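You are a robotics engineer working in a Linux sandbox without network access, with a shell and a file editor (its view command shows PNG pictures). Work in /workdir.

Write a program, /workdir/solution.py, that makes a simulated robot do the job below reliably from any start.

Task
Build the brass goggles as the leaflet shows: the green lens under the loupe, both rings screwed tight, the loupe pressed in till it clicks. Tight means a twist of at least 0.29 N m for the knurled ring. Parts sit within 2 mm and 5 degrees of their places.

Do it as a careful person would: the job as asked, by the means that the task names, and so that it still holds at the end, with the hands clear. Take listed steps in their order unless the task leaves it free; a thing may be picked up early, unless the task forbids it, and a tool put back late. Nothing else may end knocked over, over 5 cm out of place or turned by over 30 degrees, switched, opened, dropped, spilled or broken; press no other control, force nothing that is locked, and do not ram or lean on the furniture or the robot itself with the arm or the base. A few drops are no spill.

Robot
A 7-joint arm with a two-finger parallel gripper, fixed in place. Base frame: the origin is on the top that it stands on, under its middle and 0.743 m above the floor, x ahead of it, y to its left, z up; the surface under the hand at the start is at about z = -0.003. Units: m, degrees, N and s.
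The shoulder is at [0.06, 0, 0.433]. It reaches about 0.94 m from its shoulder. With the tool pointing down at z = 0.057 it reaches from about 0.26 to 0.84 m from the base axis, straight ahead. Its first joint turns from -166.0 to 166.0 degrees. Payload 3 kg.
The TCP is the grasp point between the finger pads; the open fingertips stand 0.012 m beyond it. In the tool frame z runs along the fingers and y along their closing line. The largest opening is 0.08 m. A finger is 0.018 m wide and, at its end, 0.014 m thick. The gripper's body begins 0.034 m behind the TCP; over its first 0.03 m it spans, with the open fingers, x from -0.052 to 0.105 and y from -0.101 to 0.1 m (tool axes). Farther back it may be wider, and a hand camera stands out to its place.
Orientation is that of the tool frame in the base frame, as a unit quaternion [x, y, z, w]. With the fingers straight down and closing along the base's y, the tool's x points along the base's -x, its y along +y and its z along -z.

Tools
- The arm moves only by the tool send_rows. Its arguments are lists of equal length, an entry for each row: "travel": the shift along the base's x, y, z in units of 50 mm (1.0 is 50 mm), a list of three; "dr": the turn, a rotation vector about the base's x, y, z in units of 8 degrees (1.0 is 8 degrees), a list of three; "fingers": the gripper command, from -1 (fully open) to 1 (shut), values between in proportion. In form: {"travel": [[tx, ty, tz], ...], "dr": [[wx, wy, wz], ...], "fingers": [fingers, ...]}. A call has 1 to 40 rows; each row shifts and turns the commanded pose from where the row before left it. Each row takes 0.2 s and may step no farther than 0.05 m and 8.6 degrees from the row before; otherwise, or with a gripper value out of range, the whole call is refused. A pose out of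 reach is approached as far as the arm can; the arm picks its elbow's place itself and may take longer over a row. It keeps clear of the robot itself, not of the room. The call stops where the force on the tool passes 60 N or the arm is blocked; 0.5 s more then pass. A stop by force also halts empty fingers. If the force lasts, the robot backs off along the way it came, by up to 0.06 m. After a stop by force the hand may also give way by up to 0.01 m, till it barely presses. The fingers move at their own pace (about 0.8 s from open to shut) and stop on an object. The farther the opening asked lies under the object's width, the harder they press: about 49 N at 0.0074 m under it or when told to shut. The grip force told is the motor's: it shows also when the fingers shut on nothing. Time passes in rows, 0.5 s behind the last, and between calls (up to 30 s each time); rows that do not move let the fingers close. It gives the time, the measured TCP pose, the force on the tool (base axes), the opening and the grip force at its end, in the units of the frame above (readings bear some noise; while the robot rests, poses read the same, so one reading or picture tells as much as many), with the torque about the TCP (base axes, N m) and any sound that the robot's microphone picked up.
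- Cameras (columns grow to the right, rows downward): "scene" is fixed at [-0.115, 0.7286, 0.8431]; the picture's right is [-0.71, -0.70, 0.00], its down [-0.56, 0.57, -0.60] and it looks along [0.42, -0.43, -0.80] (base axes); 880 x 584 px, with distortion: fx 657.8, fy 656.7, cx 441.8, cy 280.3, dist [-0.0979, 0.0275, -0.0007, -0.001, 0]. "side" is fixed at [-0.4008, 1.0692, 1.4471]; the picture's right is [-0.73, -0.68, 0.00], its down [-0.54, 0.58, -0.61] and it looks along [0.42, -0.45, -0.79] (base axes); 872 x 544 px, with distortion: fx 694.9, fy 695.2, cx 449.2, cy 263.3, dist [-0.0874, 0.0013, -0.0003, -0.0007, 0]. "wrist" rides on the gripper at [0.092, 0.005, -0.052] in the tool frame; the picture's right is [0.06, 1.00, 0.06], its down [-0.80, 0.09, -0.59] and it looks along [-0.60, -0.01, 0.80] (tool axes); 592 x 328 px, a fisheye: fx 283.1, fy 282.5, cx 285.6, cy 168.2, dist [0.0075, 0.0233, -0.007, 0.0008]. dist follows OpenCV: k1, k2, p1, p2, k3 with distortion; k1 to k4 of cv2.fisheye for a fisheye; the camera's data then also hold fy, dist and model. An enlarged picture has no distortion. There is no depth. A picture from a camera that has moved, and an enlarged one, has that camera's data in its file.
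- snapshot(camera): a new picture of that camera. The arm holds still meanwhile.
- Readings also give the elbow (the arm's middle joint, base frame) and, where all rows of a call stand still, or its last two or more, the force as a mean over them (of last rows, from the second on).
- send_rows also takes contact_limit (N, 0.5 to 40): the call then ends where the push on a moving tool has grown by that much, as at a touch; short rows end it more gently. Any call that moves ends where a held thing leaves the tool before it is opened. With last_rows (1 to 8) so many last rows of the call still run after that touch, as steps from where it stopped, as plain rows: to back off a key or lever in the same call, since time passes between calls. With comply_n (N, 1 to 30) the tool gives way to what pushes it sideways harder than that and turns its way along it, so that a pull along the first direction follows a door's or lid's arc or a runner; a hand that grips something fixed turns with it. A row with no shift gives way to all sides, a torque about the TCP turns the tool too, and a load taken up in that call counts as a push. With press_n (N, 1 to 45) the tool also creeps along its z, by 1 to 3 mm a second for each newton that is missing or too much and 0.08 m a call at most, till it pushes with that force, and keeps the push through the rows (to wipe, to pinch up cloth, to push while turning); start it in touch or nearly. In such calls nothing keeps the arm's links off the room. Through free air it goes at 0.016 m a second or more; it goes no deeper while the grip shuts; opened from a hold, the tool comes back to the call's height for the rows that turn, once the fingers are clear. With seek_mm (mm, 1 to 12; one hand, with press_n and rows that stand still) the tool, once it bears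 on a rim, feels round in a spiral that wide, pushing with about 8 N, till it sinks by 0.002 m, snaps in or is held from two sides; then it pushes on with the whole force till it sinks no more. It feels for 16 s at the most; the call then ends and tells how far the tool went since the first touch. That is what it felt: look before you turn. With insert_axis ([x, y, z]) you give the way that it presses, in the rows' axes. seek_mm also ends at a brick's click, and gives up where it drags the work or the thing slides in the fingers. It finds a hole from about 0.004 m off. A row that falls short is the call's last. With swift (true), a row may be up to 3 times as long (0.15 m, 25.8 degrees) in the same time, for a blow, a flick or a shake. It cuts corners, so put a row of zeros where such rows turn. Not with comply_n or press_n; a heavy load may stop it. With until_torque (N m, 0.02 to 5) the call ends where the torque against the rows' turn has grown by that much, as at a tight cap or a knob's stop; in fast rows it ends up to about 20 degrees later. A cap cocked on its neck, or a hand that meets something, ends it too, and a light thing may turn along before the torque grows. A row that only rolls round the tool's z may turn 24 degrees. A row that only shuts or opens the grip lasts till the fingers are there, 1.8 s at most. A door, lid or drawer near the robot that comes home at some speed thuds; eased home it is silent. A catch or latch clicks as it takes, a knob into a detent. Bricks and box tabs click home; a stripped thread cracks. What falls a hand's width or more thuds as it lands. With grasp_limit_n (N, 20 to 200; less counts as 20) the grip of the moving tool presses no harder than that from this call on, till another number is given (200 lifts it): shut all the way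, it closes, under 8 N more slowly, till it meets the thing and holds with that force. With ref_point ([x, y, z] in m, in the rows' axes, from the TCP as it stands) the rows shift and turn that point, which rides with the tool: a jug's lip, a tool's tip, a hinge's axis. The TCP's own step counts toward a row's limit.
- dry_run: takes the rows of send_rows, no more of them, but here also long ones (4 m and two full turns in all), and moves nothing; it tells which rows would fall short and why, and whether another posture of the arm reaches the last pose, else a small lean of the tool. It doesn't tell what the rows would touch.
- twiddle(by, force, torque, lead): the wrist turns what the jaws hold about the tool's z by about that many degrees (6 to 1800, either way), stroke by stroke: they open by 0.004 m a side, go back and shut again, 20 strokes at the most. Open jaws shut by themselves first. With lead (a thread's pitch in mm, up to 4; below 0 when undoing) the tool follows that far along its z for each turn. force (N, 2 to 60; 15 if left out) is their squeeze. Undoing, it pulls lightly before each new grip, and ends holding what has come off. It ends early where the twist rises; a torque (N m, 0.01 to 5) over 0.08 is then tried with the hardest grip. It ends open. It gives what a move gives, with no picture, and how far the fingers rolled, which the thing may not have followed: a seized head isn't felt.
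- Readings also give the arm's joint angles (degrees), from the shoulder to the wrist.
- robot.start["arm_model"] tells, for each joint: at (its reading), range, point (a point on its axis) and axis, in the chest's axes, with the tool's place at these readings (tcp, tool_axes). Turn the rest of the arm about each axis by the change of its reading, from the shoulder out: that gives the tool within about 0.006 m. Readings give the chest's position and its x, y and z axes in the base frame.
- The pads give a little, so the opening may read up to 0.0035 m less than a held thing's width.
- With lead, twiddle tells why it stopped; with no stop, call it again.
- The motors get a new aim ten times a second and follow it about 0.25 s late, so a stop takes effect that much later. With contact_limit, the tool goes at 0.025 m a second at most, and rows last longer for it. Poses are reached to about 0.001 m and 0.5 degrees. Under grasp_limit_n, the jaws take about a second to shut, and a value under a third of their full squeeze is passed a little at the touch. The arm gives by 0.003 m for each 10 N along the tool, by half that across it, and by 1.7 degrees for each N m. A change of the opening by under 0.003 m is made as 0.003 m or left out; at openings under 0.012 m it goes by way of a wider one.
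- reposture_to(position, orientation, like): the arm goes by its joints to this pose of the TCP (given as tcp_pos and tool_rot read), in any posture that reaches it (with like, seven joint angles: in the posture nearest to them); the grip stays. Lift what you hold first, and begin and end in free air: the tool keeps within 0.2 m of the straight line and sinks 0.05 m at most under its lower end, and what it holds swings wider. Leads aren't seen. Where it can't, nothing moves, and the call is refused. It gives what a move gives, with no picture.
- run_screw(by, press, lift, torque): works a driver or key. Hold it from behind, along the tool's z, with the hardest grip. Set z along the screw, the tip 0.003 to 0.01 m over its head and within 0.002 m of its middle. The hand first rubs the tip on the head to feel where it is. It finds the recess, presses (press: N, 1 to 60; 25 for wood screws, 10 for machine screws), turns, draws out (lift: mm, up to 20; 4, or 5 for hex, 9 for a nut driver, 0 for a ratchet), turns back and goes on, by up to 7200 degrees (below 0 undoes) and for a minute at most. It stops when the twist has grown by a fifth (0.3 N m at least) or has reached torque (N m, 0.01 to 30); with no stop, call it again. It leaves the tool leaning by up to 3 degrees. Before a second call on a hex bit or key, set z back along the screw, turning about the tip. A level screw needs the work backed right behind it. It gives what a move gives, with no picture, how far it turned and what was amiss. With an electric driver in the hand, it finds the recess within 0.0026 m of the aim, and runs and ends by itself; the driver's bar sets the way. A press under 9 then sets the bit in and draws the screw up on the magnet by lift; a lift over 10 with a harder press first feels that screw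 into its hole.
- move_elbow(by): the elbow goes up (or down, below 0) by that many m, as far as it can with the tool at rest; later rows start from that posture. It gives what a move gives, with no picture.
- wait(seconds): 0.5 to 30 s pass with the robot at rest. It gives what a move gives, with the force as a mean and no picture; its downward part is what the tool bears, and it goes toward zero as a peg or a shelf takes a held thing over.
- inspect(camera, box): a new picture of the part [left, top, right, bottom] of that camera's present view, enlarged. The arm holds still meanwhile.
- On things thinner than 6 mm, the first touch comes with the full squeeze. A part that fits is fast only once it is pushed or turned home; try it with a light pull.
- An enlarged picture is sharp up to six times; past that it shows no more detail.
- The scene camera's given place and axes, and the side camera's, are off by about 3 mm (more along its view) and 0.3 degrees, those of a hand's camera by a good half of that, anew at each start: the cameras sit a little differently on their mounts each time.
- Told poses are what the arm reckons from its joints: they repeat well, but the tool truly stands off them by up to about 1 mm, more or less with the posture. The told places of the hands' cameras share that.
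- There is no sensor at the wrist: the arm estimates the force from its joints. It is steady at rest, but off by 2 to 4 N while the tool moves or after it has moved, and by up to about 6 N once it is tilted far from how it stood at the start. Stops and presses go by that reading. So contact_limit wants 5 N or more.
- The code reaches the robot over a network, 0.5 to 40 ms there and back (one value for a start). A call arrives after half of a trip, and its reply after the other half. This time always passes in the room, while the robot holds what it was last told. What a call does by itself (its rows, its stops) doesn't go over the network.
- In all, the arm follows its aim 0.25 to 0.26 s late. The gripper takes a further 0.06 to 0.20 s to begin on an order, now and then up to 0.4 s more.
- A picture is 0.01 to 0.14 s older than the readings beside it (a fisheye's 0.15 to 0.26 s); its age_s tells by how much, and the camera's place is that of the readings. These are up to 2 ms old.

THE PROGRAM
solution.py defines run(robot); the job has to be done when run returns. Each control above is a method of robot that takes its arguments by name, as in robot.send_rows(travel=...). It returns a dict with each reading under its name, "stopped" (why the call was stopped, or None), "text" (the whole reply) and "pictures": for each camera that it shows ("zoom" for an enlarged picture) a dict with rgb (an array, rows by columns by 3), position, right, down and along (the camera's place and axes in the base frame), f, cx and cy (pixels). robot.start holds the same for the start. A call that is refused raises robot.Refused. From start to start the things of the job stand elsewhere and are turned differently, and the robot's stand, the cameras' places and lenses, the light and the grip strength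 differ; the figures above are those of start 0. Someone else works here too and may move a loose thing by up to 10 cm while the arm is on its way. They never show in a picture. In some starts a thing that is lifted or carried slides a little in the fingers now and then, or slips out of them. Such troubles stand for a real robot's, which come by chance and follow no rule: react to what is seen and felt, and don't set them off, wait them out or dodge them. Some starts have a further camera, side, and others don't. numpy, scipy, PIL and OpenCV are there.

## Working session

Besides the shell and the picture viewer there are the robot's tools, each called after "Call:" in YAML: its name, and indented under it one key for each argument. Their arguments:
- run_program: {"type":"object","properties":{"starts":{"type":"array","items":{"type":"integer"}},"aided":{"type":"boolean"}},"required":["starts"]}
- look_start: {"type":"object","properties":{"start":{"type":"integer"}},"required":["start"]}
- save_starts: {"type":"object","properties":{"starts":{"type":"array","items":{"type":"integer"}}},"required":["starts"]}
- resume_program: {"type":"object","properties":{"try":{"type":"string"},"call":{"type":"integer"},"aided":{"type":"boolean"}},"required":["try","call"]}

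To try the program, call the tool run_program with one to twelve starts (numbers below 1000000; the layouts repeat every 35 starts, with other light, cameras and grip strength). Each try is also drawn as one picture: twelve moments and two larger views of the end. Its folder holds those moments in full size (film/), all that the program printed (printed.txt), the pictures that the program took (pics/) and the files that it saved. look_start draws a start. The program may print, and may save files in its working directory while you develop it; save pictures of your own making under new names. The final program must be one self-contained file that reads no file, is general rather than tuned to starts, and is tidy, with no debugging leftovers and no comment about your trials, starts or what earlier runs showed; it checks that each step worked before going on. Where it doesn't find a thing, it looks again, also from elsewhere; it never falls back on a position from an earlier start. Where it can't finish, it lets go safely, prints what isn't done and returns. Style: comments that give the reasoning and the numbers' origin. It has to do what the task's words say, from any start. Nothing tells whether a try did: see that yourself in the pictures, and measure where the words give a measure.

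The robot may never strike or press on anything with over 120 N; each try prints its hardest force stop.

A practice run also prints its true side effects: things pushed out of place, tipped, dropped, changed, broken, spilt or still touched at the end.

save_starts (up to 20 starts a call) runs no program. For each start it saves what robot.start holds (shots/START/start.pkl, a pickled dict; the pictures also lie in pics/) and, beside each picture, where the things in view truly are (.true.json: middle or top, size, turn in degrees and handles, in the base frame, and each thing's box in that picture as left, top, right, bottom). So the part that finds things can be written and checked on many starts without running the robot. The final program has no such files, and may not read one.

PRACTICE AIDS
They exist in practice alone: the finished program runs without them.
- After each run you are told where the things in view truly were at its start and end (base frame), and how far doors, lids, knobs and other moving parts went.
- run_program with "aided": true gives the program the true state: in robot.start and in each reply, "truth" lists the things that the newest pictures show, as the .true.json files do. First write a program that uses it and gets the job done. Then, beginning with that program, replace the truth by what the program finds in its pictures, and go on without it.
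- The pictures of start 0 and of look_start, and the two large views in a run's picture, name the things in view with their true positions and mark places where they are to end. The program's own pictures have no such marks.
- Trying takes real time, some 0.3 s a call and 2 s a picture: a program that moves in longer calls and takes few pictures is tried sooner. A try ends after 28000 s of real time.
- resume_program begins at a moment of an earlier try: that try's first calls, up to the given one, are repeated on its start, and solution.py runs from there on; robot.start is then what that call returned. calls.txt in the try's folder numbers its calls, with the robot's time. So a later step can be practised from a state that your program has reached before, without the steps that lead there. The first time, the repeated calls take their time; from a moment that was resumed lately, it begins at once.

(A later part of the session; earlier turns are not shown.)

```bash
cd /workdir && cp solution.py dev/stub_last.py && cat solution.py | head -30; cat src/p*.py | md5sum; md5sum dev/final_082.py; ls; ls runs 2>/dev/null | tail -20
```

```text
def run(robot):
    r=robot.start; print(r['tcp_pos'],r['force'],r['wrist_torque'],r['gripper_width'],r.get('heard'),r['stopped'])
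c28e58229b956d7a95dd5a14d49cef3f  -
c28e58229b956d7a95dd5a14d49cef3f  dev/final_082.py
dev
my
pics
runs
shots
solution.py
src
start0
082_start371
082_start372
082_start373
082_start374
082_start375
082_start378
083_start380
083_start381
083_start382
083_start384
083_start386
083_start396
083_start398
083_start399
083_start401
083_start411
084_start411
085_start411
086_start411
087_start411
```

```bash
cd /workdir && ls runs/083_start411; cat runs/083_start411/printed.txt | tail -40; wc -l runs/083_start411/calls.txt; sed -n 280,310p runs/083_start411/calls.txt | cut -c1-220
```

```text
calls.txt
film
film.png
pics
printed.txt
solution.py
The goggles are built.
543 runs/083_start411/calls.txt
280 461.3 s send_rows
281 464.1 s send_rows
282 465.8 s send_rows
283 467.5 s send_rows
284 469.2 s send_rows
285 470.2 s wait
286 470.2 s inspect
287 472.0 s reposture_to
288 473.4 s reposture_to
289 474.4 s reposture_to
290 475.4 s wait
291 475.4 s inspect
292 476.8 s wait
293 476.8 s inspect
294 478.3 s send_rows
295 479.2 s send_rows
296 481.7 s send_rows
297 482.8 s send_rows
298 484.4 s send_rows
299 485.7 s send_rows
300 487.0 s reposture_to
301 488.0 s wait
302 488.0 s inspect
303 492.4 s reposture_to
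304 493.4 s wait
305 493.4 s inspect
306 497.1 s reposture_to
307 499.2 s send_rows
308 501.7 s send_rows
309 502.7 s send_rows
310 505.4 s send_rows
```

Call:
resume_program:
  try: "083_start411"
  call: 543

```text
start 411: the program ran to its end; ended at 932 s after 0 calls; force stops 2, the hardest at 78 N; side effects: none; picture: runs/088_start411/film.png
truly, at the start (base frame, m): red lens middle [0.18, 0.697, -0.001], turned 110.0 degrees; lens guard middle [0.39, -0.011, -0.003], turned 19.0 degrees; green lens middle [0.168, 0.303, -0.001], turned -64.0 degrees; lens guard middle [0.233, 0.059, -0.003], turned 117.0 degrees; knurled ring middle [0.38, 0.238, 0.001], turned 126.0 degrees; knurled ring middle [0.384, 0.423, 0.001], turned -152.0 degrees; clip-on loupe middle [0.282, 0.084, 0.002], turned -119.0 degrees; goggle frame middle [0.28, 0.367, 0.016], turned -87.0 degrees
truly, at the end (base frame, m): red lens middle [0.275, 0.404, 0.029], turned 92.0 degrees; lens guard middle [0.275, 0.405, 0.034], turned 151.0 degrees; green lens middle [0.278, 0.33, 0.029], turned -2.0 degrees; lens guard middle [0.278, 0.33, 0.034], turned -149.0 degrees; knurled ring middle [0.275, 0.405, 0.033], turned -71.0 degrees; knurled ring middle [0.278, 0.33, 0.033], turned -11.0 degrees; clip-on loupe middle [0.288, 0.321, 0.036], turned -88.0 degrees; goggle frame middle [0.28, 0.367, 0.016], turned -88.0 degrees; leaflet middle [0.575, 0.384, 0.128], turned -87.0 degrees
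[0.2968, 0.3597, 0.2341] [1.4, -1.1, 0.8] [0.23, 0.13, 0.27] 0.08 None None
```

```bash
cd /workdir && sed -n 370,543p runs/083_start411/calls.txt | awk '{printf "%s %s %s | ", $1,$2,$4; if (NR%5==0) print ""}'
```

```text
370 631.4 send_rows | 371 632.3 send_rows | 372 635.1 send_rows | 373 635.8 send_rows | 374 636.5 send_rows | 
375 637.6 send_rows | 376 639.2 send_rows | 377 640.3 send_rows | 378 641.6 reposture_to | 379 642.6 wait | 
380 642.7 inspect | 381 647.5 reposture_to | 382 648.5 wait | 383 648.5 inspect | 384 653.3 reposture_to | 
385 655.4 send_rows | 386 658.1 send_rows | 387 659.0 send_rows | 388 661.8 send_rows | 389 663.1 send_rows | 
390 668.0 send_rows | 391 669.1 send_rows | 392 674.0 send_rows | 393 675.4 send_rows | 394 680.3 send_rows | 
395 681.4 send_rows | 396 686.3 send_rows | 397 687.6 send_rows | 398 692.5 send_rows | 399 693.7 send_rows | 
400 698.6 send_rows | 401 700.1 send_rows | 402 706.2 send_rows | 403 707.4 send_rows | 404 712.3 send_rows | 
405 713.6 send_rows | 406 719.3 send_rows | 407 720.4 send_rows | 408 725.3 send_rows | 409 726.1 send_rows | 
410 726.8 send_rows | 411 727.5 send_rows | 412 728.2 send_rows | 413 728.9 send_rows | 414 730.6 send_rows | 
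415 731.3 send_rows | 416 732.0 send_rows | 417 732.7 send_rows | 418 733.5 send_rows | 419 734.2 send_rows | 
420 734.9 send_rows | 421 735.6 send_rows | 422 736.3 send_rows | 423 737.0 send_rows | 424 737.8 send_rows | 
425 738.5 send_rows | 426 739.2 send_rows | 427 739.9 send_rows | 428 740.6 send_rows | 429 741.8 send_rows | 
430 743.3 send_rows | 431 744.8 send_rows | 432 747.1 send_rows | 433 748.3 send_rows | 434 750.2 send_rows | 
435 750.9 send_rows | 436 751.6 send_rows | 437 752.4 send_rows | 438 753.1 send_rows | 439 753.8 send_rows | 
440 755.4 send_rows | 441 756.1 send_rows | 442 756.9 send_rows | 443 757.6 send_rows | 444 758.3 send_rows | 
445 759.4 send_rows | 446 760.3 send_rows | 447 761.9 send_rows | 448 763.2 send_rows | 449 764.6 reposture_to | 
450 765.7 wait | 451 765.7 inspect | 452 770.0 reposture_to | 453 771.0 wait | 454 771.0 inspect | 
455 776.5 reposture_to | 456 777.8 send_rows | 457 780.3 send_rows | 458 781.2 send_rows | 459 783.9 send_rows | 
460 784.7 send_rows | 461 785.4 send_rows | 462 786.1 send_rows | 463 786.8 send_rows | 464 787.5 send_rows | 
465 789.2 send_rows | 466 789.9 send_rows | 467 790.8 send_rows | 468 791.7 send_rows | 469 793.2 send_rows | 
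470 794.6 send_rows | 471 796.3 reposture_to | 472 797.3 wait | 473 797.3 inspect | 474 801.7 reposture_to | 
475 802.8 wait | 476 802.8 inspect | 477 808.8 reposture_to | 478 810.2 send_rows | 479 812.7 send_rows | 
480 813.6 send_rows | 481 816.3 send_rows | 482 817.0 send_rows | 483 817.8 send_rows | 484 818.5 send_rows | 
485 819.2 send_rows | 486 819.9 send_rows | 487 821.2 send_rows | 488 822.0 send_rows | 489 823.1 send_rows | 
490 824.0 send_rows | 491 825.5 send_rows | 492 826.8 send_rows | 493 828.3 reposture_to | 494 829.3 wait | 
495 829.3 inspect | 496 833.6 reposture_to | 497 834.6 wait | 498 834.6 inspect | 499 840.6 reposture_to | 
500 841.6 wait | 501 841.6 inspect | 502 845.5 reposture_to | 503 846.5 wait | 504 846.5 inspect | 
505 853.6 reposture_to | 506 854.6 wait | 507 854.6 inspect | 508 886.1 reposture_to | 509 887.5 reposture_to | 
510 888.6 wait | 511 888.6 inspect | 512 890.5 send_rows | 513 893.3 send_rows | 514 895.0 send_rows | 
515 896.2 send_rows | 516 897.4 send_rows | 517 898.0 wait | 518 898.0 inspect | 519 899.4 reposture_to | 
520 901.1 reposture_to | 521 902.8 reposture_to | 522 903.6 reposture_to | 523 904.7 wait | 524 904.7 inspect | 
525 905.8 wait | 526 905.8 inspect | 527 907.2 send_rows | 528 909.7 send_rows | 529 910.5 send_rows | 
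530 911.3 send_rows | 531 912.0 send_rows | 532 912.7 send_rows | 533 913.4 send_rows | 534 915.4 send_rows | 
535 916.9 send_rows | 536 918.4 send_rows | 537 920.3 reposture_to | 538 921.3 wait | 539 921.3 inspect | 
540 926.2 reposture_to | 541 927.2 wait | 542 927.2 inspect | 543 932.2 reposture_to | 
```

Call:
resume_program:
  try: "083_start411"
  call: 455

```text
start 411: the program ran to its end; ended at 776 s after 0 calls; force stops 0; side effects: none; picture: runs/089_start411/film.png
truly, at the start (base frame, m): red lens middle [0.18, 0.697, -0.001], turned 110.0 degrees; lens guard middle [0.39, -0.011, -0.003], turned 19.0 degrees; green lens middle [0.168, 0.303, -0.001], turned -64.0 degrees; lens guard middle [0.233, 0.059, -0.003], turned 117.0 degrees; knurled ring middle [0.38, 0.238, 0.001], turned 126.0 degrees; knurled ring middle [0.384, 0.423, 0.001], turned -152.0 degrees; clip-on loupe middle [0.282, 0.084, 0.002], turned -119.0 degrees; goggle frame middle [0.28, 0.367, 0.016], turned -87.0 degrees
truly, at the end (base frame, m): red lens middle [0.275, 0.404, 0.029], turned 92.0 degrees; lens guard middle [0.275, 0.404, 0.034], turned 151.0 degrees; green lens middle [0.278, 0.329, 0.029], turned -2.0 degrees; lens guard middle [0.278, 0.329, 0.034], turned -149.0 degrees; knurled ring middle [0.275, 0.404, 0.033], turned -71.0 degrees; knurled ring middle [0.279, 0.329, 0.033], turned -11.0 degrees; clip-on loupe middle [0.364, 0.066, 0.03], turned 3.0 degrees; goggle frame middle [0.28, 0.367, 0.016], turned -88.0 degrees; leaflet middle [0.575, 0.384, 0.128], turned -87.0 degrees
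[0.2772, 0.329, 0.0796] [1.0, -0.1, 0.9] [0.07, 0.05, 0.28] 0.08 None None
```

Call:
resume_program:
  try: "083_start411"
  call: 507

```text
start 411: the program ran to its end; ended at 855 s after 0 calls; force stops 0; side effects: none; picture: runs/090_start411/film.png
truly, at the start (base frame, m): red lens middle [0.18, 0.697, -0.001], turned 110.0 degrees; lens guard middle [0.39, -0.011, -0.003], turned 19.0 degrees; green lens middle [0.168, 0.303, -0.001], turned -64.0 degrees; lens guard middle [0.233, 0.059, -0.003], turned 117.0 degrees; knurled ring middle [0.38, 0.238, 0.001], turned 126.0 degrees; knurled ring middle [0.384, 0.423, 0.001], turned -152.0 degrees; clip-on loupe middle [0.282, 0.084, 0.002], turned -119.0 degrees; goggle frame middle [0.28, 0.367, 0.016], turned -87.0 degrees
truly, at the end (base frame, m): red lens middle [0.275, 0.404, 0.029], turned 92.0 degrees; lens guard middle [0.275, 0.404, 0.034], turned 151.0 degrees; green lens middle [0.278, 0.329, 0.029], turned -2.0 degrees; lens guard middle [0.278, 0.329, 0.034], turned -149.0 degrees; knurled ring middle [0.275, 0.404, 0.033], turned -71.0 degrees; knurled ring middle [0.279, 0.329, 0.033], turned -11.0 degrees; clip-on loupe middle [0.364, 0.066, 0.03], turned 3.0 degrees; goggle frame middle [0.28, 0.367, 0.016], turned -88.0 degrees; leaflet middle [0.575, 0.384, 0.128], turned -87.0 degrees
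[0.3111, 0.3143, 0.0948] [1.2, 0.2, 0.0] [-0.09, 0.16, 0.25] 0.08 None None
```

Call:
resume_program:
  try: "083_start411"
  call: 526

```text
start 411: the program ran to its end; ended at 906 s after 0 calls; force stops 2, the hardest at 78 N; side effects: gg loupe is still touched; picture: runs/091_start411/film.png
truly, at the start (base frame, m): red lens middle [0.18, 0.697, -0.001], turned 110.0 degrees; lens guard middle [0.39, -0.011, -0.003], turned 19.0 degrees; green lens middle [0.168, 0.303, -0.001], turned -64.0 degrees; lens guard middle [0.233, 0.059, -0.003], turned 117.0 degrees; knurled ring middle [0.38, 0.238, 0.001], turned 126.0 degrees; knurled ring middle [0.384, 0.423, 0.001], turned -152.0 degrees; clip-on loupe middle [0.282, 0.084, 0.002], turned -119.0 degrees; goggle frame middle [0.28, 0.367, 0.016], turned -87.0 degrees
truly, at the end (base frame, m): red lens middle [0.275, 0.404, 0.029], turned 92.0 degrees; lens guard middle [0.275, 0.404, 0.034], turned 151.0 degrees; green lens middle [0.278, 0.329, 0.029], turned -2.0 degrees; lens guard middle [0.278, 0.329, 0.034], turned -149.0 degrees; knurled ring middle [0.275, 0.404, 0.033], turned -71.0 degrees; knurled ring middle [0.279, 0.329, 0.033], turned -11.0 degrees; clip-on loupe middle [0.288, 0.321, 0.069], turned -88.0 degrees; goggle frame middle [0.28, 0.367, 0.016], turned -88.0 degrees; leaflet middle [0.575, 0.384, 0.128], turned -87.0 degrees
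[0.3075, 0.3073, 0.0914] [1.2, -0.3, 0.8] [0.0, -0.09, 0.06] 0.0118 None None
```

```bash
cd /workdir && wc -l src/*.py && grep -n "^def \|^class \|    def " src/p*.py | cut -c1-150
```

```text
    95 src/p1_head.py
   226 src/p2_shapes.py
   530 src/p3_vision.py
   167 src/p4_arm.py
   182 src/p5_pilot.py
   226 src/p6_scout.py
   589 src/p7_job.py
  2015 total
src/p1_head.py:24:class Setback(Exception):
src/p1_head.py:28:class NoRoom(Setback):
src/p1_head.py:36:def pose(position=(0, 0, 0), rotation=np.eye(3)):
src/p1_head.py:44:def turn(vector):
src/p1_head.py:49:def turn_between(first, second):
src/p1_head.py:55:def inverse(place):
src/p1_head.py:59:def carried(place, points):
src/p1_head.py:65:def length(vectors):
src/p1_head.py:69:def unit(vectors):
src/p1_head.py:73:def bearing(vector):
src/p1_head.py:77:def angle_between(first, second):
src/p1_head.py:81:def wrapped(angle, period=360):
src/p1_head.py:85:def grid(*ranges):
src/p1_head.py:90:def pointing_down(heading, lean):
src/p2_shapes.py:10:def circle(radius, z, count, at=(0, 0)):
src/p2_shapes.py:16:def segment(start, end, count, radius=0):
src/p2_shapes.py:22:def flanks(radius, low, high, count, at=(0, 0)):
src/p2_shapes.py:26:def corners(half, z, at=(0, 0), angle=0):
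src/p2_shapes.py:31:def rectangle(half, z, count, at=(0, 0), angle=0):
src/p2_shapes.py:36:class Tube:
src/p2_shapes.py:39:    def __init__(self, low, high, radius, bore=0, at=(0, 0), bevel=0, mouth=0):
src/p2_shapes.py:47:    def distance(self, points):
src/p2_shapes.py:55:class Block:
src/p2_shapes.py:58:    def __init__(self, low, high, half, at=(0, 0), angle=0, hole=0):
src/p2_shapes.py:66:    def distance(self, points):
src/p2_shapes.py:75:def prism_distance(across, z, low, high):
src/p2_shapes.py:82:class Shape:
src/p2_shapes.py:85:    def __init__(self, middle, solids, outline):
src/p2_shapes.py:93:    def distance(self, points):
src/p2_shapes.py:97:class Thing:
src/p2_shapes.py:100:    def __init__(self, shape, place, size):
src/p2_shapes.py:105:    def at(self, place):
src/p2_shapes.py:109:    def tilt(self):
src/p2_shapes.py:112:    def shifted(self, before):
src/p2_shapes.py:116:    def flipped(self):
src/p2_shapes.py:119:    def point(self, *local):
src/p2_shapes.py:122:    def points(self):
src/p2_shapes.py:125:    def local(self, points):
src/p2_shapes.py:128:    def distance(self, points):
src/p2_shapes.py:132:def lens_shape():
src/p2_shapes.py:197:def balls(radius, xs, ys, zs):
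src/p2_shapes.py:202:def finger_balls(opening):
src/p2_shapes.py:214:def hand_balls(camera):
src/p3_vision.py:16:def tint_of(rgb):
src/p3_vision.py:20:def has_colour(tint, shape):
src/p3_vision.py:25:def camera_pose(picture):
src/p3_vision.py:30:def sample(image, pixels, outside=0):
src/p3_vision.py:39:def cells_from(mask):
src/p3_vision.py:44:class Camera:
src/p3_vision.py:47:    def __init__(self, picture, tool):
src/p3_vision.py:54:    def pixels(self, rays):
src/p3_vision.py:62:    def straightened(self, picture):
src/p3_vision.py:72:    def box(self, tool, point, radius):
src/p3_vision.py:81:class View:
src/p3_vision.py:85:    def __init__(self, camera, picture, opening):
src/p3_vision.py:98:    def without(self, things):
src/p3_vision.py:109:    def only(self, shape, cast):
src/p3_vision.py:116:    def pose(self):
src/p3_vision.py:119:    def project(self, points):
src/p3_vision.py:125:    def rays(self, pixels):
src/p3_vision.py:129:    def pixels_per_metre(self, point):
src/p3_vision.py:132:    def sees(self, points):
src/p3_vision.py:135:    def on_surface(self, points, directions, radii):
src/p3_vision.py:140:    def edges_at(self, pixels, blur):
src/p3_vision.py:156:def outline_scores(views, outline, places, size, slack):
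src/p3_vision.py:182:def nudged(thing, changes):
src/p3_vision.py:188:def freedom(across=0.0, up=0.0, tilt=0.0, spin=0.0, size=0.0):
src/p3_vision.py:193:def polish(views, thing, outline, spread, slack):
src/p3_vision.py:204:def visible_edges(view, thing, others):
src/p3_vision.py:220:class Match:
src/p3_vision.py:223:    def __init__(self, view, thing, others, slack):
src/p3_vision.py:240:    def misses(self, thing):
src/p3_vision.py:246:def settle(pairs_for, spread, slack, others=(), given=None):
src/p3_vision.py:257:        def misses(values):
src/p3_vision.py:275:def changed(thing, changes):
src/p3_vision.py:279:def with_strays(spread, views):
src/p3_vision.py:285:def as_seen(views, thing, changes):
src/p3_vision.py:291:def fit(views, guess, spread, others=(), tries=12):
src/p3_vision.py:314:def plausible(views, thing, others):
src/p3_vision.py:326:def calibrate(camera, pad_views, frame_views, frame):
src/p3_vision.py:335:    def pairs_for(values):
src/p3_vision.py:347:def ranged_edges(view, neighbours, pixels):
src/p3_vision.py:369:def edge_cloud(views):
src/p3_vision.py:388:class Plan:
src/p3_vision.py:392:    def __init__(self, centre, radius):
src/p3_vision.py:396:    def points(self, rows, columns, heights=0):
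src/p3_vision.py:400:    def lookup(self, cells, points):
src/p3_vision.py:403:    def relief(self, things):
src/p3_vision.py:414:    def patches(self, shape, known):
src/p3_vision.py:419:class ColourPlan(Plan):
src/p3_vision.py:422:    def __init__(self, centre, radius, views):
src/p3_vision.py:433:    def merged(views, points):
src/p3_vision.py:445:    def patches(self, shape, known):
src/p3_vision.py:456:def resting_turns(shape, thorough):
src/p3_vision.py:474:def resting_poses(plan, shape, size, known, step, thorough):
src/p3_vision.py:502:def nearest_views(views, point):
src/p3_vision.py:508:def search(views, plan, shape, size, spread, known=(), count=4, thorough=False):
src/p4_arm.py:10:class Chain:
src/p4_arm.py:13:    def __init__(self, start):
src/p4_arm.py:23:    def forward(self, postures):
src/p4_arm.py:33:    def solve(self, postures, goals, rounds, spare=False):
src/p4_arm.py:55:    def margin(self, postures):
src/p4_arm.py:59:    def arm_balls(self, postures):
src/p4_arm.py:70:class Arm:
src/p4_arm.py:73:    def __init__(self, robot):
src/p4_arm.py:81:    def read(self, reply):
src/p4_arm.py:89:    def call(self, name, **arguments):
src/p4_arm.py:96:    def rows(self, count, shift=np.zeros(3), spin=np.zeros(3), **options):
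src/p4_arm.py:102:    def line(self, goal, speed=0.06, **options):
src/p4_arm.py:111:    def feel(self, goal):
src/p4_arm.py:126:    def wiggle(self):
src/p4_arm.py:130:    def shift(self, vector, **options):
src/p4_arm.py:133:    def roll(self, angle):
src/p4_arm.py:138:    def jaws(self, opening, **options):
src/p4_arm.py:143:    def swing(self, posture):
src/p4_arm.py:165:    def rest(self):
src/p5_pilot.py:3:class Room:
src/p5_pilot.py:7:    def __init__(self, hub, level, cloud, lengthwise=X):
src/p5_pilot.py:28:    def leaflet_and_wall(self, cells, cloud, lengthwise):
src/p5_pilot.py:54:    def distance(self, points):
src/p5_pilot.py:59:def unease(gap, comfort):
src/p5_pilot.py:64:class Pilot:
src/p5_pilot.py:67:    def __init__(self, arm, camera, things):
src/p5_pilot.py:74:    def gap(self, centres, radii, floor=0.0):
src/p5_pilot.py:84:    def tool_gap(self, tools, parts, floor=0.0):
src/p5_pilot.py:88:    def arm_gap(self, postures):
src/p5_pilot.py:92:    def weigh(self, goals, costs, backs, openings):
src/p5_pilot.py:121:    def roll_room(self, goals, postures):
src/p5_pilot.py:134:    def travel_gap(self, postures):
src/p5_pilot.py:144:    def route(self, posture):
src/p5_pilot.py:174:    def reach(self, goals, costs, backs=np.zeros(3), openings=None):
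src/p6_scout.py:14:class Scout:
src/p6_scout.py:17:    def __init__(self, arm, camera, pilot):
src/p6_scout.py:24:    def photo(self):
src/p6_scout.py:29:    def zoom(self, point, radius):
src/p6_scout.py:35:    def viewpoints(self, point, distance, count):
src/p6_scout.py:48:    def close_views(self, point, radius, count):
src/p6_scout.py:52:    def sweep(self):
src/p6_scout.py:75:    def others(self, *names):
src/p6_scout.py:78:    def measure(self, name, views, guess, spread, tries=12):
src/p6_scout.py:97:    def guesses(self, name, views, plan, thorough=False, among=False):
src/p6_scout.py:107:    def confirm(self, name, guess):
src/p6_scout.py:120:    def on_bench(self, point):
src/p6_scout.py:123:    def lose(self, name, thing):
src/p6_scout.py:127:    def where(self, name):
src/p6_scout.py:136:    def look_again(self, name):
src/p6_scout.py:142:    def seek(self, name):
src/p6_scout.py:161:    def map_room(self, cloud, frame, level):
src/p6_scout.py:172:    def gauge_frame(self, guess):
src/p6_scout.py:189:    def take_stock(self):
src/p6_scout.py:213:    def crowding(self, spots):
src/p6_scout.py:219:    def clear_spots(self):
src/p7_job.py:11:class Pinch:
src/p7_job.py:15:    def __init__(self, across, centre, lines, sides):
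src/p7_job.py:19:    def width(self, thing):
src/p7_job.py:23:def wall(shape):
src/p7_job.py:39:def lowest_tips(lean):
src/p7_job.py:44:def round_grips(thing):
src/p7_job.py:55:def way_in(grips, width):
src/p7_job.py:60:def lowest(tools, parts):
src/p7_job.py:65:def rests(held, tilt):
src/p7_job.py:75:def turning_grips(pilot, thing, pinch, tilt, height=0.0):
src/p7_job.py:127:class Builder:
src/p7_job.py:130:    def __init__(self, robot):
src/p7_job.py:138:    def pick(self, name, pinch, goals, costs):
src/p7_job.py:167:    def take(self, name, pinch, grips_for):
src/p7_job.py:175:    def lay_out(self, name):
src/p7_job.py:192:    def drag(self, name):
src/p7_job.py:221:    def put_down(self, tilt):
src/p7_job.py:242:    def measure_held(self):
src/p7_job.py:256:    def lower(self, base, seats, costs, depth, allowance):
src/p7_job.py:296:    def let_go(self):
src/p7_job.py:306:    def lies_at(self, name, seat, within):
src/p7_job.py:312:    def view_seat(self, seat, count):
src/p7_job.py:320:    def check(self, name, seat, within):
src/p7_job.py:332:    def survey(self):
src/p7_job.py:337:    def uncover(self, name):
src/p7_job.py:349:    def make_room(self):
src/p7_job.py:368:    def mount(self, name, cup, within=1.5):
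src/p7_job.py:393:    def tighten(self, opening, enough):
src/p7_job.py:407:    def screw_down(self, name, first, stroke, opening):
src/p7_job.py:430:    def screw_on(self, name, cup):
src/p7_job.py:457:    def try_rings(self):
src/p7_job.py:463:    def plugging_grips(self, pinch, seats, easy_lean):
src/p7_job.py:475:    def stand_loupe(self):
src/p7_job.py:489:    def press(self, most):
src/p7_job.py:500:    def fit_loupe(self):
src/p7_job.py:525:    def put_back(self):
src/p7_job.py:537:    def recover(self):
src/p7_job.py:550:    def withdraw(self):
src/p7_job.py:553:    def steps(self):
src/p7_job.py:568:    def build(self):
src/p7_job.py:588:def run(robot):
```

```bash
cd /workdir && cat src/p4_arm.py | sed -n 60,170p; cat src/p5_pilot.py
```

```text
        """Balls over the forearm and the wrist's housing, in the base frame."""
        _, points, axes = self.forward(postures)
        elbow, wrist = points[:, 3], points[:, 5]
        centres = [elbow] + [wrist - back * axes[:, 4] for back in np.linspace(0, 0.36, 7)]
        centres += [wrist - back * axes[:, 4] + out * axes[:, 5]
                    for back, out in ((0, 0.07), (0.06, 0.06), (0.12, 0.04))]
        centres = np.stack(centres, 1)
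        return np.concatenate([centres, np.full(centres.shape[:2] + (1,), 0.06)], -1)


class Arm:
    """Sends the robot's calls and keeps its newest readings."""

    def __init__(self, robot):
        self.robot = robot
        self.chain = Chain(robot.start)
        self.clicked = False
        self.read(robot.start)
        self.aim = self.tool            # the commanded pose, from which rows count
        self.asked = self.opening       # the opening asked

    def read(self, reply):
        self.force, self.torque = np.array(reply["force"]), np.array(reply["wrist_torque"])
        self.clicked |= any(word in str(reply.get("heard")) for word in ("snap", "click"))
        self.tool = pose(reply["tcp_pos"], Rotation.from_quat(reply["tool_rot"]).as_matrix())
        self.posture = np.array(reply["joint angles"])
        self.opening = reply["gripper_width"]
        self.stop = reply["stopped"] or ""

    def call(self, name, **arguments):
        """Runs a control after which the commanded pose is where the tool stands."""
        self.read(getattr(self.robot, name)(**arguments))
        self.aim = self.tool
        if "left the tool" in self.stop:
            raise Setback("the part slipped out of the fingers")

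    def rows(self, count, shift=np.zeros(3), spin=np.zeros(3), **options):
        fingers = float(np.clip(1 - 2 * self.asked / FULL_OPENING, -1, 1))
        self.call("send_rows", travel=[(shift / count / ROW_SHIFT).tolist()] * count,
                  dr=[(spin / count / ROW_TURN).tolist()] * count, fingers=[fingers] * count,
                  **options)

    def line(self, goal, speed=0.06, **options):
        """Moves the tool straight to a pose; tells whether it got there without a stop."""
        shift, spin = (goal - self.aim)[:3, 3], turn_between(self.aim, goal)
        count = max(length(shift) / (speed * ROW_TIME), length(spin) / ROW_TURN, 1)
        self.rows(int(min(np.ceil(count), MOST_ROWS)), shift, spin, **options)
        if not self.stop:
            self.aim = goal
        return not self.stop

    def feel(self, goal):
        """Creeps toward a pose until something is in the way; tells how far short it stays."""
        unloaded = self.force
        if not self.line(goal, 0.008, contact_limit=TOUCH):
            # The arm draws back from a touch by some 2 mm, and a part that only caught on a
            # chamfer slides on; so it goes on in steps, by the force read at rest.
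            way = (goal - self.aim)[:3, 3]
            steps = int(length(way) / (1.2 * MM)) + 1
            for _ in range(steps):
                self.shift(way / steps)
                if (unloaded - self.force) @ unit(way) > TOUCH:
                    break
            self.line(self.tool)
        return length((goal - self.tool)[:3, 3])

    def wiggle(self):
        """Feels round with a light push down, so that a part caught on a rim slips in."""
        self.rows(3, press_n=8, seek_mm=3, insert_axis=(-Z).tolist())

    def shift(self, vector, **options):
        return self.line(pose(vector) @ self.aim, **options)

    def roll(self, angle):
        """Turns the downward tool clockwise; tells the torque against that."""
        self.line(self.aim @ turn(angle * Z))
        return self.torque[2]

    def jaws(self, opening, **options):
        aim, self.asked = self.aim, min(opening, FULL_OPENING)
        self.rows(2, **options)
        self.aim = aim

    def swing(self, posture):
        """Moves by the joints, in legs short enough to follow the path that was checked; a leg
        that the robot refuses is halved. Tells whether it got there."""
        first = self.posture
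        legs = int(np.abs((posture - first)[:6]).max() // 50) + 1
        waypoints = list(np.linspace(posture, first, legs + 1)[:-1])
        while waypoints:
            goal = self.chain.forward(waypoints[-1][None])[0][0]
            try:
                self.call("reposture_to", position=goal[:3, 3].tolist(),
                          orientation=Rotation.from_matrix(goal[:3, :3]).as_quat().tolist(),
                          like=waypoints[-1].tolist())
            except self.robot.Refused:
                if length(waypoints[-1] - first) < 10:
                    return False
                waypoints.append((waypoints[-1] + first) / 2)
                continue
            if self.stop:
                raise Setback(f"the arm stopped on its way: {self.stop}")
            self.aim, first = goal, waypoints.pop()
        return True

    def rest(self):
        """Lets the arm settle, for a picture is up to a quarter of a second old."""
        self.read(self.robot.wait(seconds=0.5))


class Room:
    """The furniture as a map of heights, and the distance from it throughout the arm's reach."""
    CELL, RADIUS, CEILING = 7 * MM, 1.05, 0.62

    def __init__(self, hub, level, cloud, lengthwise=X):
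        self.level, self.marks = level, cKDTree(cloud[:, :2])
        steps = np.arange(-self.RADIUS, self.RADIUS, self.CELL)
        self.corner = hub + (steps[0], steps[0], level)
        cells = hub[:2] + np.column_stack(grid(steps, steps)).reshape(len(steps), -1, 2)
        heights = np.full(cells.shape[:2], -1.0)
        cloud = cloud[(cloud[:, 2] > level + 0.022) & (length((cloud - hub)[:, :2]) < 1)]
        indices = np.round((cloud - self.corner)[:, :2] / self.CELL).astype(int)
        np.maximum.at(heights, tuple(indices.T), cloud[:, 2])
        heights = np.maximum(ndimage.grey_closing(heights, 4),
                             self.leaflet_and_wall(cells, cloud, lengthwise))
        # On the robot's own plate stand the arm's column and, behind it, a pole.
        heights[length(cells - hub[:2]) < 0.08] = 0.45
        heights[length(cells - (-0.16, 0.17)) < 0.05] = self.CEILING
        # Layer by layer; a byte holds whole mm up to 140, which is as far as anything looks.
        self.field = np.full((int(self.CEILING / self.CELL) + 1, *heights.shape), 140, np.uint8)
        for layer in range(len(self.field)):
            across = cells_from(heights >= level + (layer - 0.5) * self.CELL).clip(0, 20)
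            for up, above in enumerate(self.field[layer:layer + 20]):
                above[:] = np.minimum(above, np.sqrt(across ** 2 + up ** 2) * self.CELL / MM + 0.5)

    def leaflet_and_wall(self, cells, cloud, lengthwise):
        """Blank paper and plaster have no edges, so the leaflet's slope is drawn through its
        print, and the wall is put up behind its ridge. The leaflet may stand askew, but the jig
        is screwed down `lengthwise` to the bench, and so along the wall to within 6 degrees."""
        tall, sheet = cloud[cloud[:, 2] > self.level + 0.09], []
        for trio in RANDOM.choice(tall, (300, 3)) if len(tall) else ():
            normal = unit(np.cross(*(trio[1:] - trio[0])))
            near = tall[np.abs((tall - trio[0]) @ normal) < 4 * MM]
            if 0.25 < abs(normal[2]) < 0.75 and len(near) > len(sheet):
                sheet = near
        if len(sheet) < 100:
            return -1
        centre = sheet.mean(0)
        normal = np.linalg.eigh(np.cov(sheet.T))[1][:, 0]
        slope = -normal[:2] / normal[2]
        sideways = unit(slope[::-1] * (1, -1))
        first, last = np.percentile(sheet[:, :2] @ sideways, (0.5, 99.5)) + (-0.02, 0.02)
        ridge = np.percentile(sheet[:, 2], 99.5) + 0.015
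        plane = centre[2] + (cells - centre[:2]) @ slope
        paper = np.where((cells @ sideways > first) & (cells @ sideways < last), plane, -1)
        askew = wrapped(bearing(lengthwise) - bearing(sideways), 180)
        askew = np.tan(np.radians(askew - np.clip(askew, -6, 6)))
        behind = (plane - ridge - 0.05) / length(slope)
        wall = behind > np.maximum(*(askew * (cells @ sideways - end) for end in (first, last)))
        return np.where(wall, self.CEILING, np.minimum(paper, ridge))

    def distance(self, points):
        x, y, z = np.moveaxis((points - self.corner) / self.CELL, -1, 0)
        return ndimage.map_coordinates(self.field, (z, x, y), float, order=1, mode="nearest") * MM


def unease(gap, comfort):
    """A cost that grows from 0 at a comfortable gap to 1 at none."""
    return (1 - gap / comfort).clip(0) ** 2


class Pilot:
    """Chooses among poses of the tool and brings the arm there without touching anything."""

    def __init__(self, arm, camera, things):
        self.arm, self.chain, self.hand, self.things = arm, arm.chain, camera.hand, things
        self.hub = self.chain.points[0] * (1, 1, 0)
        self.room = Room(self.hub, 0, np.zeros((0, 3)))
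        self.held = None        # the thing in the fingers, with its pose in the tool frame
        self.whim = 0           # chance's share in a choice, lest one that failed be made again

    def gap(self, centres, radii, floor=0.0):
        """For each set of balls, its least distance from the room and the known things."""
        # The map is good to about 4 mm.
        gaps = np.minimum(self.room.distance(centres) - 4 * MM,
                          centres[..., 2] - self.room.level - floor)
        for thing in (PLATE, *self.things.values()):
            near = length(centres - thing.middle) < thing.extent + radii + 0.03
            gaps[near] = np.minimum(gaps[near], thing.distance(centres[near]))
        return (gaps - radii).min(-1)

    def tool_gap(self, tools, parts, floor=0.0):
        return np.concatenate([self.gap(carried(batch, parts[:, :3]), parts[:, 3], floor)
                               for batch in np.array_split(tools, len(tools) // 200 + 1)])

    def arm_gap(self, postures):
        parts = self.chain.arm_balls(postures)
        return self.gap(parts[..., :3], parts[..., 3])

    def weigh(self, goals, costs, backs, openings):
        """Adds to each goal's cost for crowding and for awkward joints, on a straight way in
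        from `backs` behind it. Gives the costs, infinite where the hand or the arm doesn't
        fit, and the postures from which to go in. A cost of 1 is a mild dislike."""
        costs = np.array(np.broadcast_to(costs, len(goals)), float)
        ways = [pose(share * backs) @ goals for share in (0, 0.15, 0.4, 0.7, 1)]
        fingers = np.vstack([finger_balls(opening) for opening in openings])
        for parts, floor, least, comfort in ((self.hand, 0, 2, 30), (fingers, -1, 0.3, 6)):
            gaps = np.where(np.isfinite(costs), comfort, 0.0)
            for tools in ways:
                live = gaps > least
                gaps[live] = np.minimum(gaps[live], self.tool_gap(tools[live], parts, floor) / MM)
            costs += np.where(gaps > least, 4 * unease(gaps, comfort), np.inf)
        live = np.argsort(costs)[:min(np.isfinite(costs).sum(), 160)]
        best, postures = np.full(len(goals), np.inf), np.zeros((len(goals), 7))
        outward = bearing(goals[live, :3, 3] - self.hub)
        seeds = [np.outer(outward, np.eye(7)[0]) + (0, 20, 0, 130, twist, 40, roll)
                 for twist, roll in itertools.product((-80, 0, 80), (-135, 45))]
        for seed in [self.arm.posture, *seeds] if len(live) else ():
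            outer, reached = self.chain.solve(seed, ways[-1][live], 35, spare=True)
            inner, inside = self.chain.solve(outer, goals[live], 6)
            margin = np.minimum(self.chain.margin(outer), self.chain.margin(inner))
            gaps = np.minimum(self.arm_gap(outer), self.arm_gap(inner))
            trip = np.abs(outer - self.arm.posture) @ (1, 1, 1, 1, 1, 1, 0.5) / 150
            total = costs[live] + 3 * unease(margin, 20) + 3 * unease(gaps, 0.04) + trip
            better = reached & inside & (margin > 2) & (gaps > 5 * MM) & (total < best[live])
            best[live[better]], postures[live[better]] = total[better], outer[better]
        return best, postures

    def roll_room(self, goals, postures):
        """How far the tool can roll either way from each goal, up to 85 degrees."""
        room = np.full(len(goals), 85)
        for way in (-1, 1):
            rolled = postures
            for roll in range(5, 90, 10):
                tools = goals @ turn(way * roll * Z)
                rolled, reached = self.chain.solve(rolled, tools, 6)
                gaps = np.minimum(self.tool_gap(tools, self.hand), self.arm_gap(rolled))
                free = reached & (self.chain.margin(rolled) > 3) & (gaps > 5 * MM)
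                room = np.where(free, room, room.clip(0, max(roll - 10, 0)))
        return room

    def travel_gap(self, postures):
        """The least gap round the arm, the hand and its load in each posture. They also stay
        as high as a loose part stands, in case one has been moved into the way."""
        parts = [self.hand, finger_balls(self.arm.opening)]
        if self.held:
            points = self.held.points()[::5]
            parts.append(np.c_[points, np.zeros(len(points))])
        tools = self.chain.forward(postures)[0]
        return np.minimum(self.tool_gap(tools, np.vstack(parts), 0.02), self.arm_gap(postures))

    def route(self, posture):
        """A clear chain of postures to this one, or None. Low ways are tried first, so that what
        slips out doesn't fall far; then ever wilder ones: higher, nearer the hub, with more
        stops and with the elbow anyhow."""
        ends = np.array([self.arm.posture, posture])
        end_gaps, best_gain, best = self.travel_gap(ends), 0.15 * MM, None
        ways = [(2, 0, 0), (2, 0.11, 0), (4, 0.11, 0), (2, 0.16, 0), (4, 0.16, 0), (2, 0.24, 0)]
        for count, height, wild in ways + [(4, 0.11, wild) for wild in np.linspace(0.3, 1, 30)]:
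            seeds = np.linspace(*ends, count)
            tools = self.chain.forward(seeds)[0]
            spokes = (tools[:, :3, 3] - self.hub) * (1, 1, 0)
            higher, inward = wild * RANDOM.random((2, count, 1))
            shifts = ((height + 0.3 * higher - tools[:, 2, 3:]).clip(0) * Z
                      + inward * (0.38 * unit(spokes) - spokes))
            vias, reached = self.chain.solve(RANDOM.normal(seeds, 15 * wild), pose(shifts) @ tools,
                                             25, spare=wild > 0.6)
            stops = [ends[0], *vias[reached & (length(shifts) > 5 * MM)], ends[1]]
            path = np.vstack([np.linspace(first, last, int(np.abs(last - first).max() / 1.5) + 5)
                              for first, last in zip(stops, stops[1:])])
            # 12 mm are wanted. From an end that has less, the gap has to grow with each degree
            # of the way; half a mm is ample.
            gaps = self.travel_gap(path)
            gains = (gaps[:, None] - end_gaps + MM) / (length(path[:, None] - ends) + 0.1)
            gain = gains[gaps < 12 * MM].max(1).min(initial=MM)
            if gain > best_gain:
                best_gain, best = gain, stops[1:]
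            if gain > MM / 2:
                break
        return best

    def reach(self, goals, costs, backs=np.zeros(3), openings=None):
        """Goes to `backs` behind the best of the goals, and tells which one that is."""
        costs = costs + self.whim * RANDOM.random(len(goals))
        costs, postures = self.weigh(goals, costs, backs, openings or [self.arm.opening])
        for index in np.argsort(costs)[:min(np.isfinite(costs).sum(), 8)]:
            stops = self.route(postures[index])
            if stops and all(self.arm.swing(stop) for stop in stops):
                return index
        raise NoRoom("the hand finds no room there")
```

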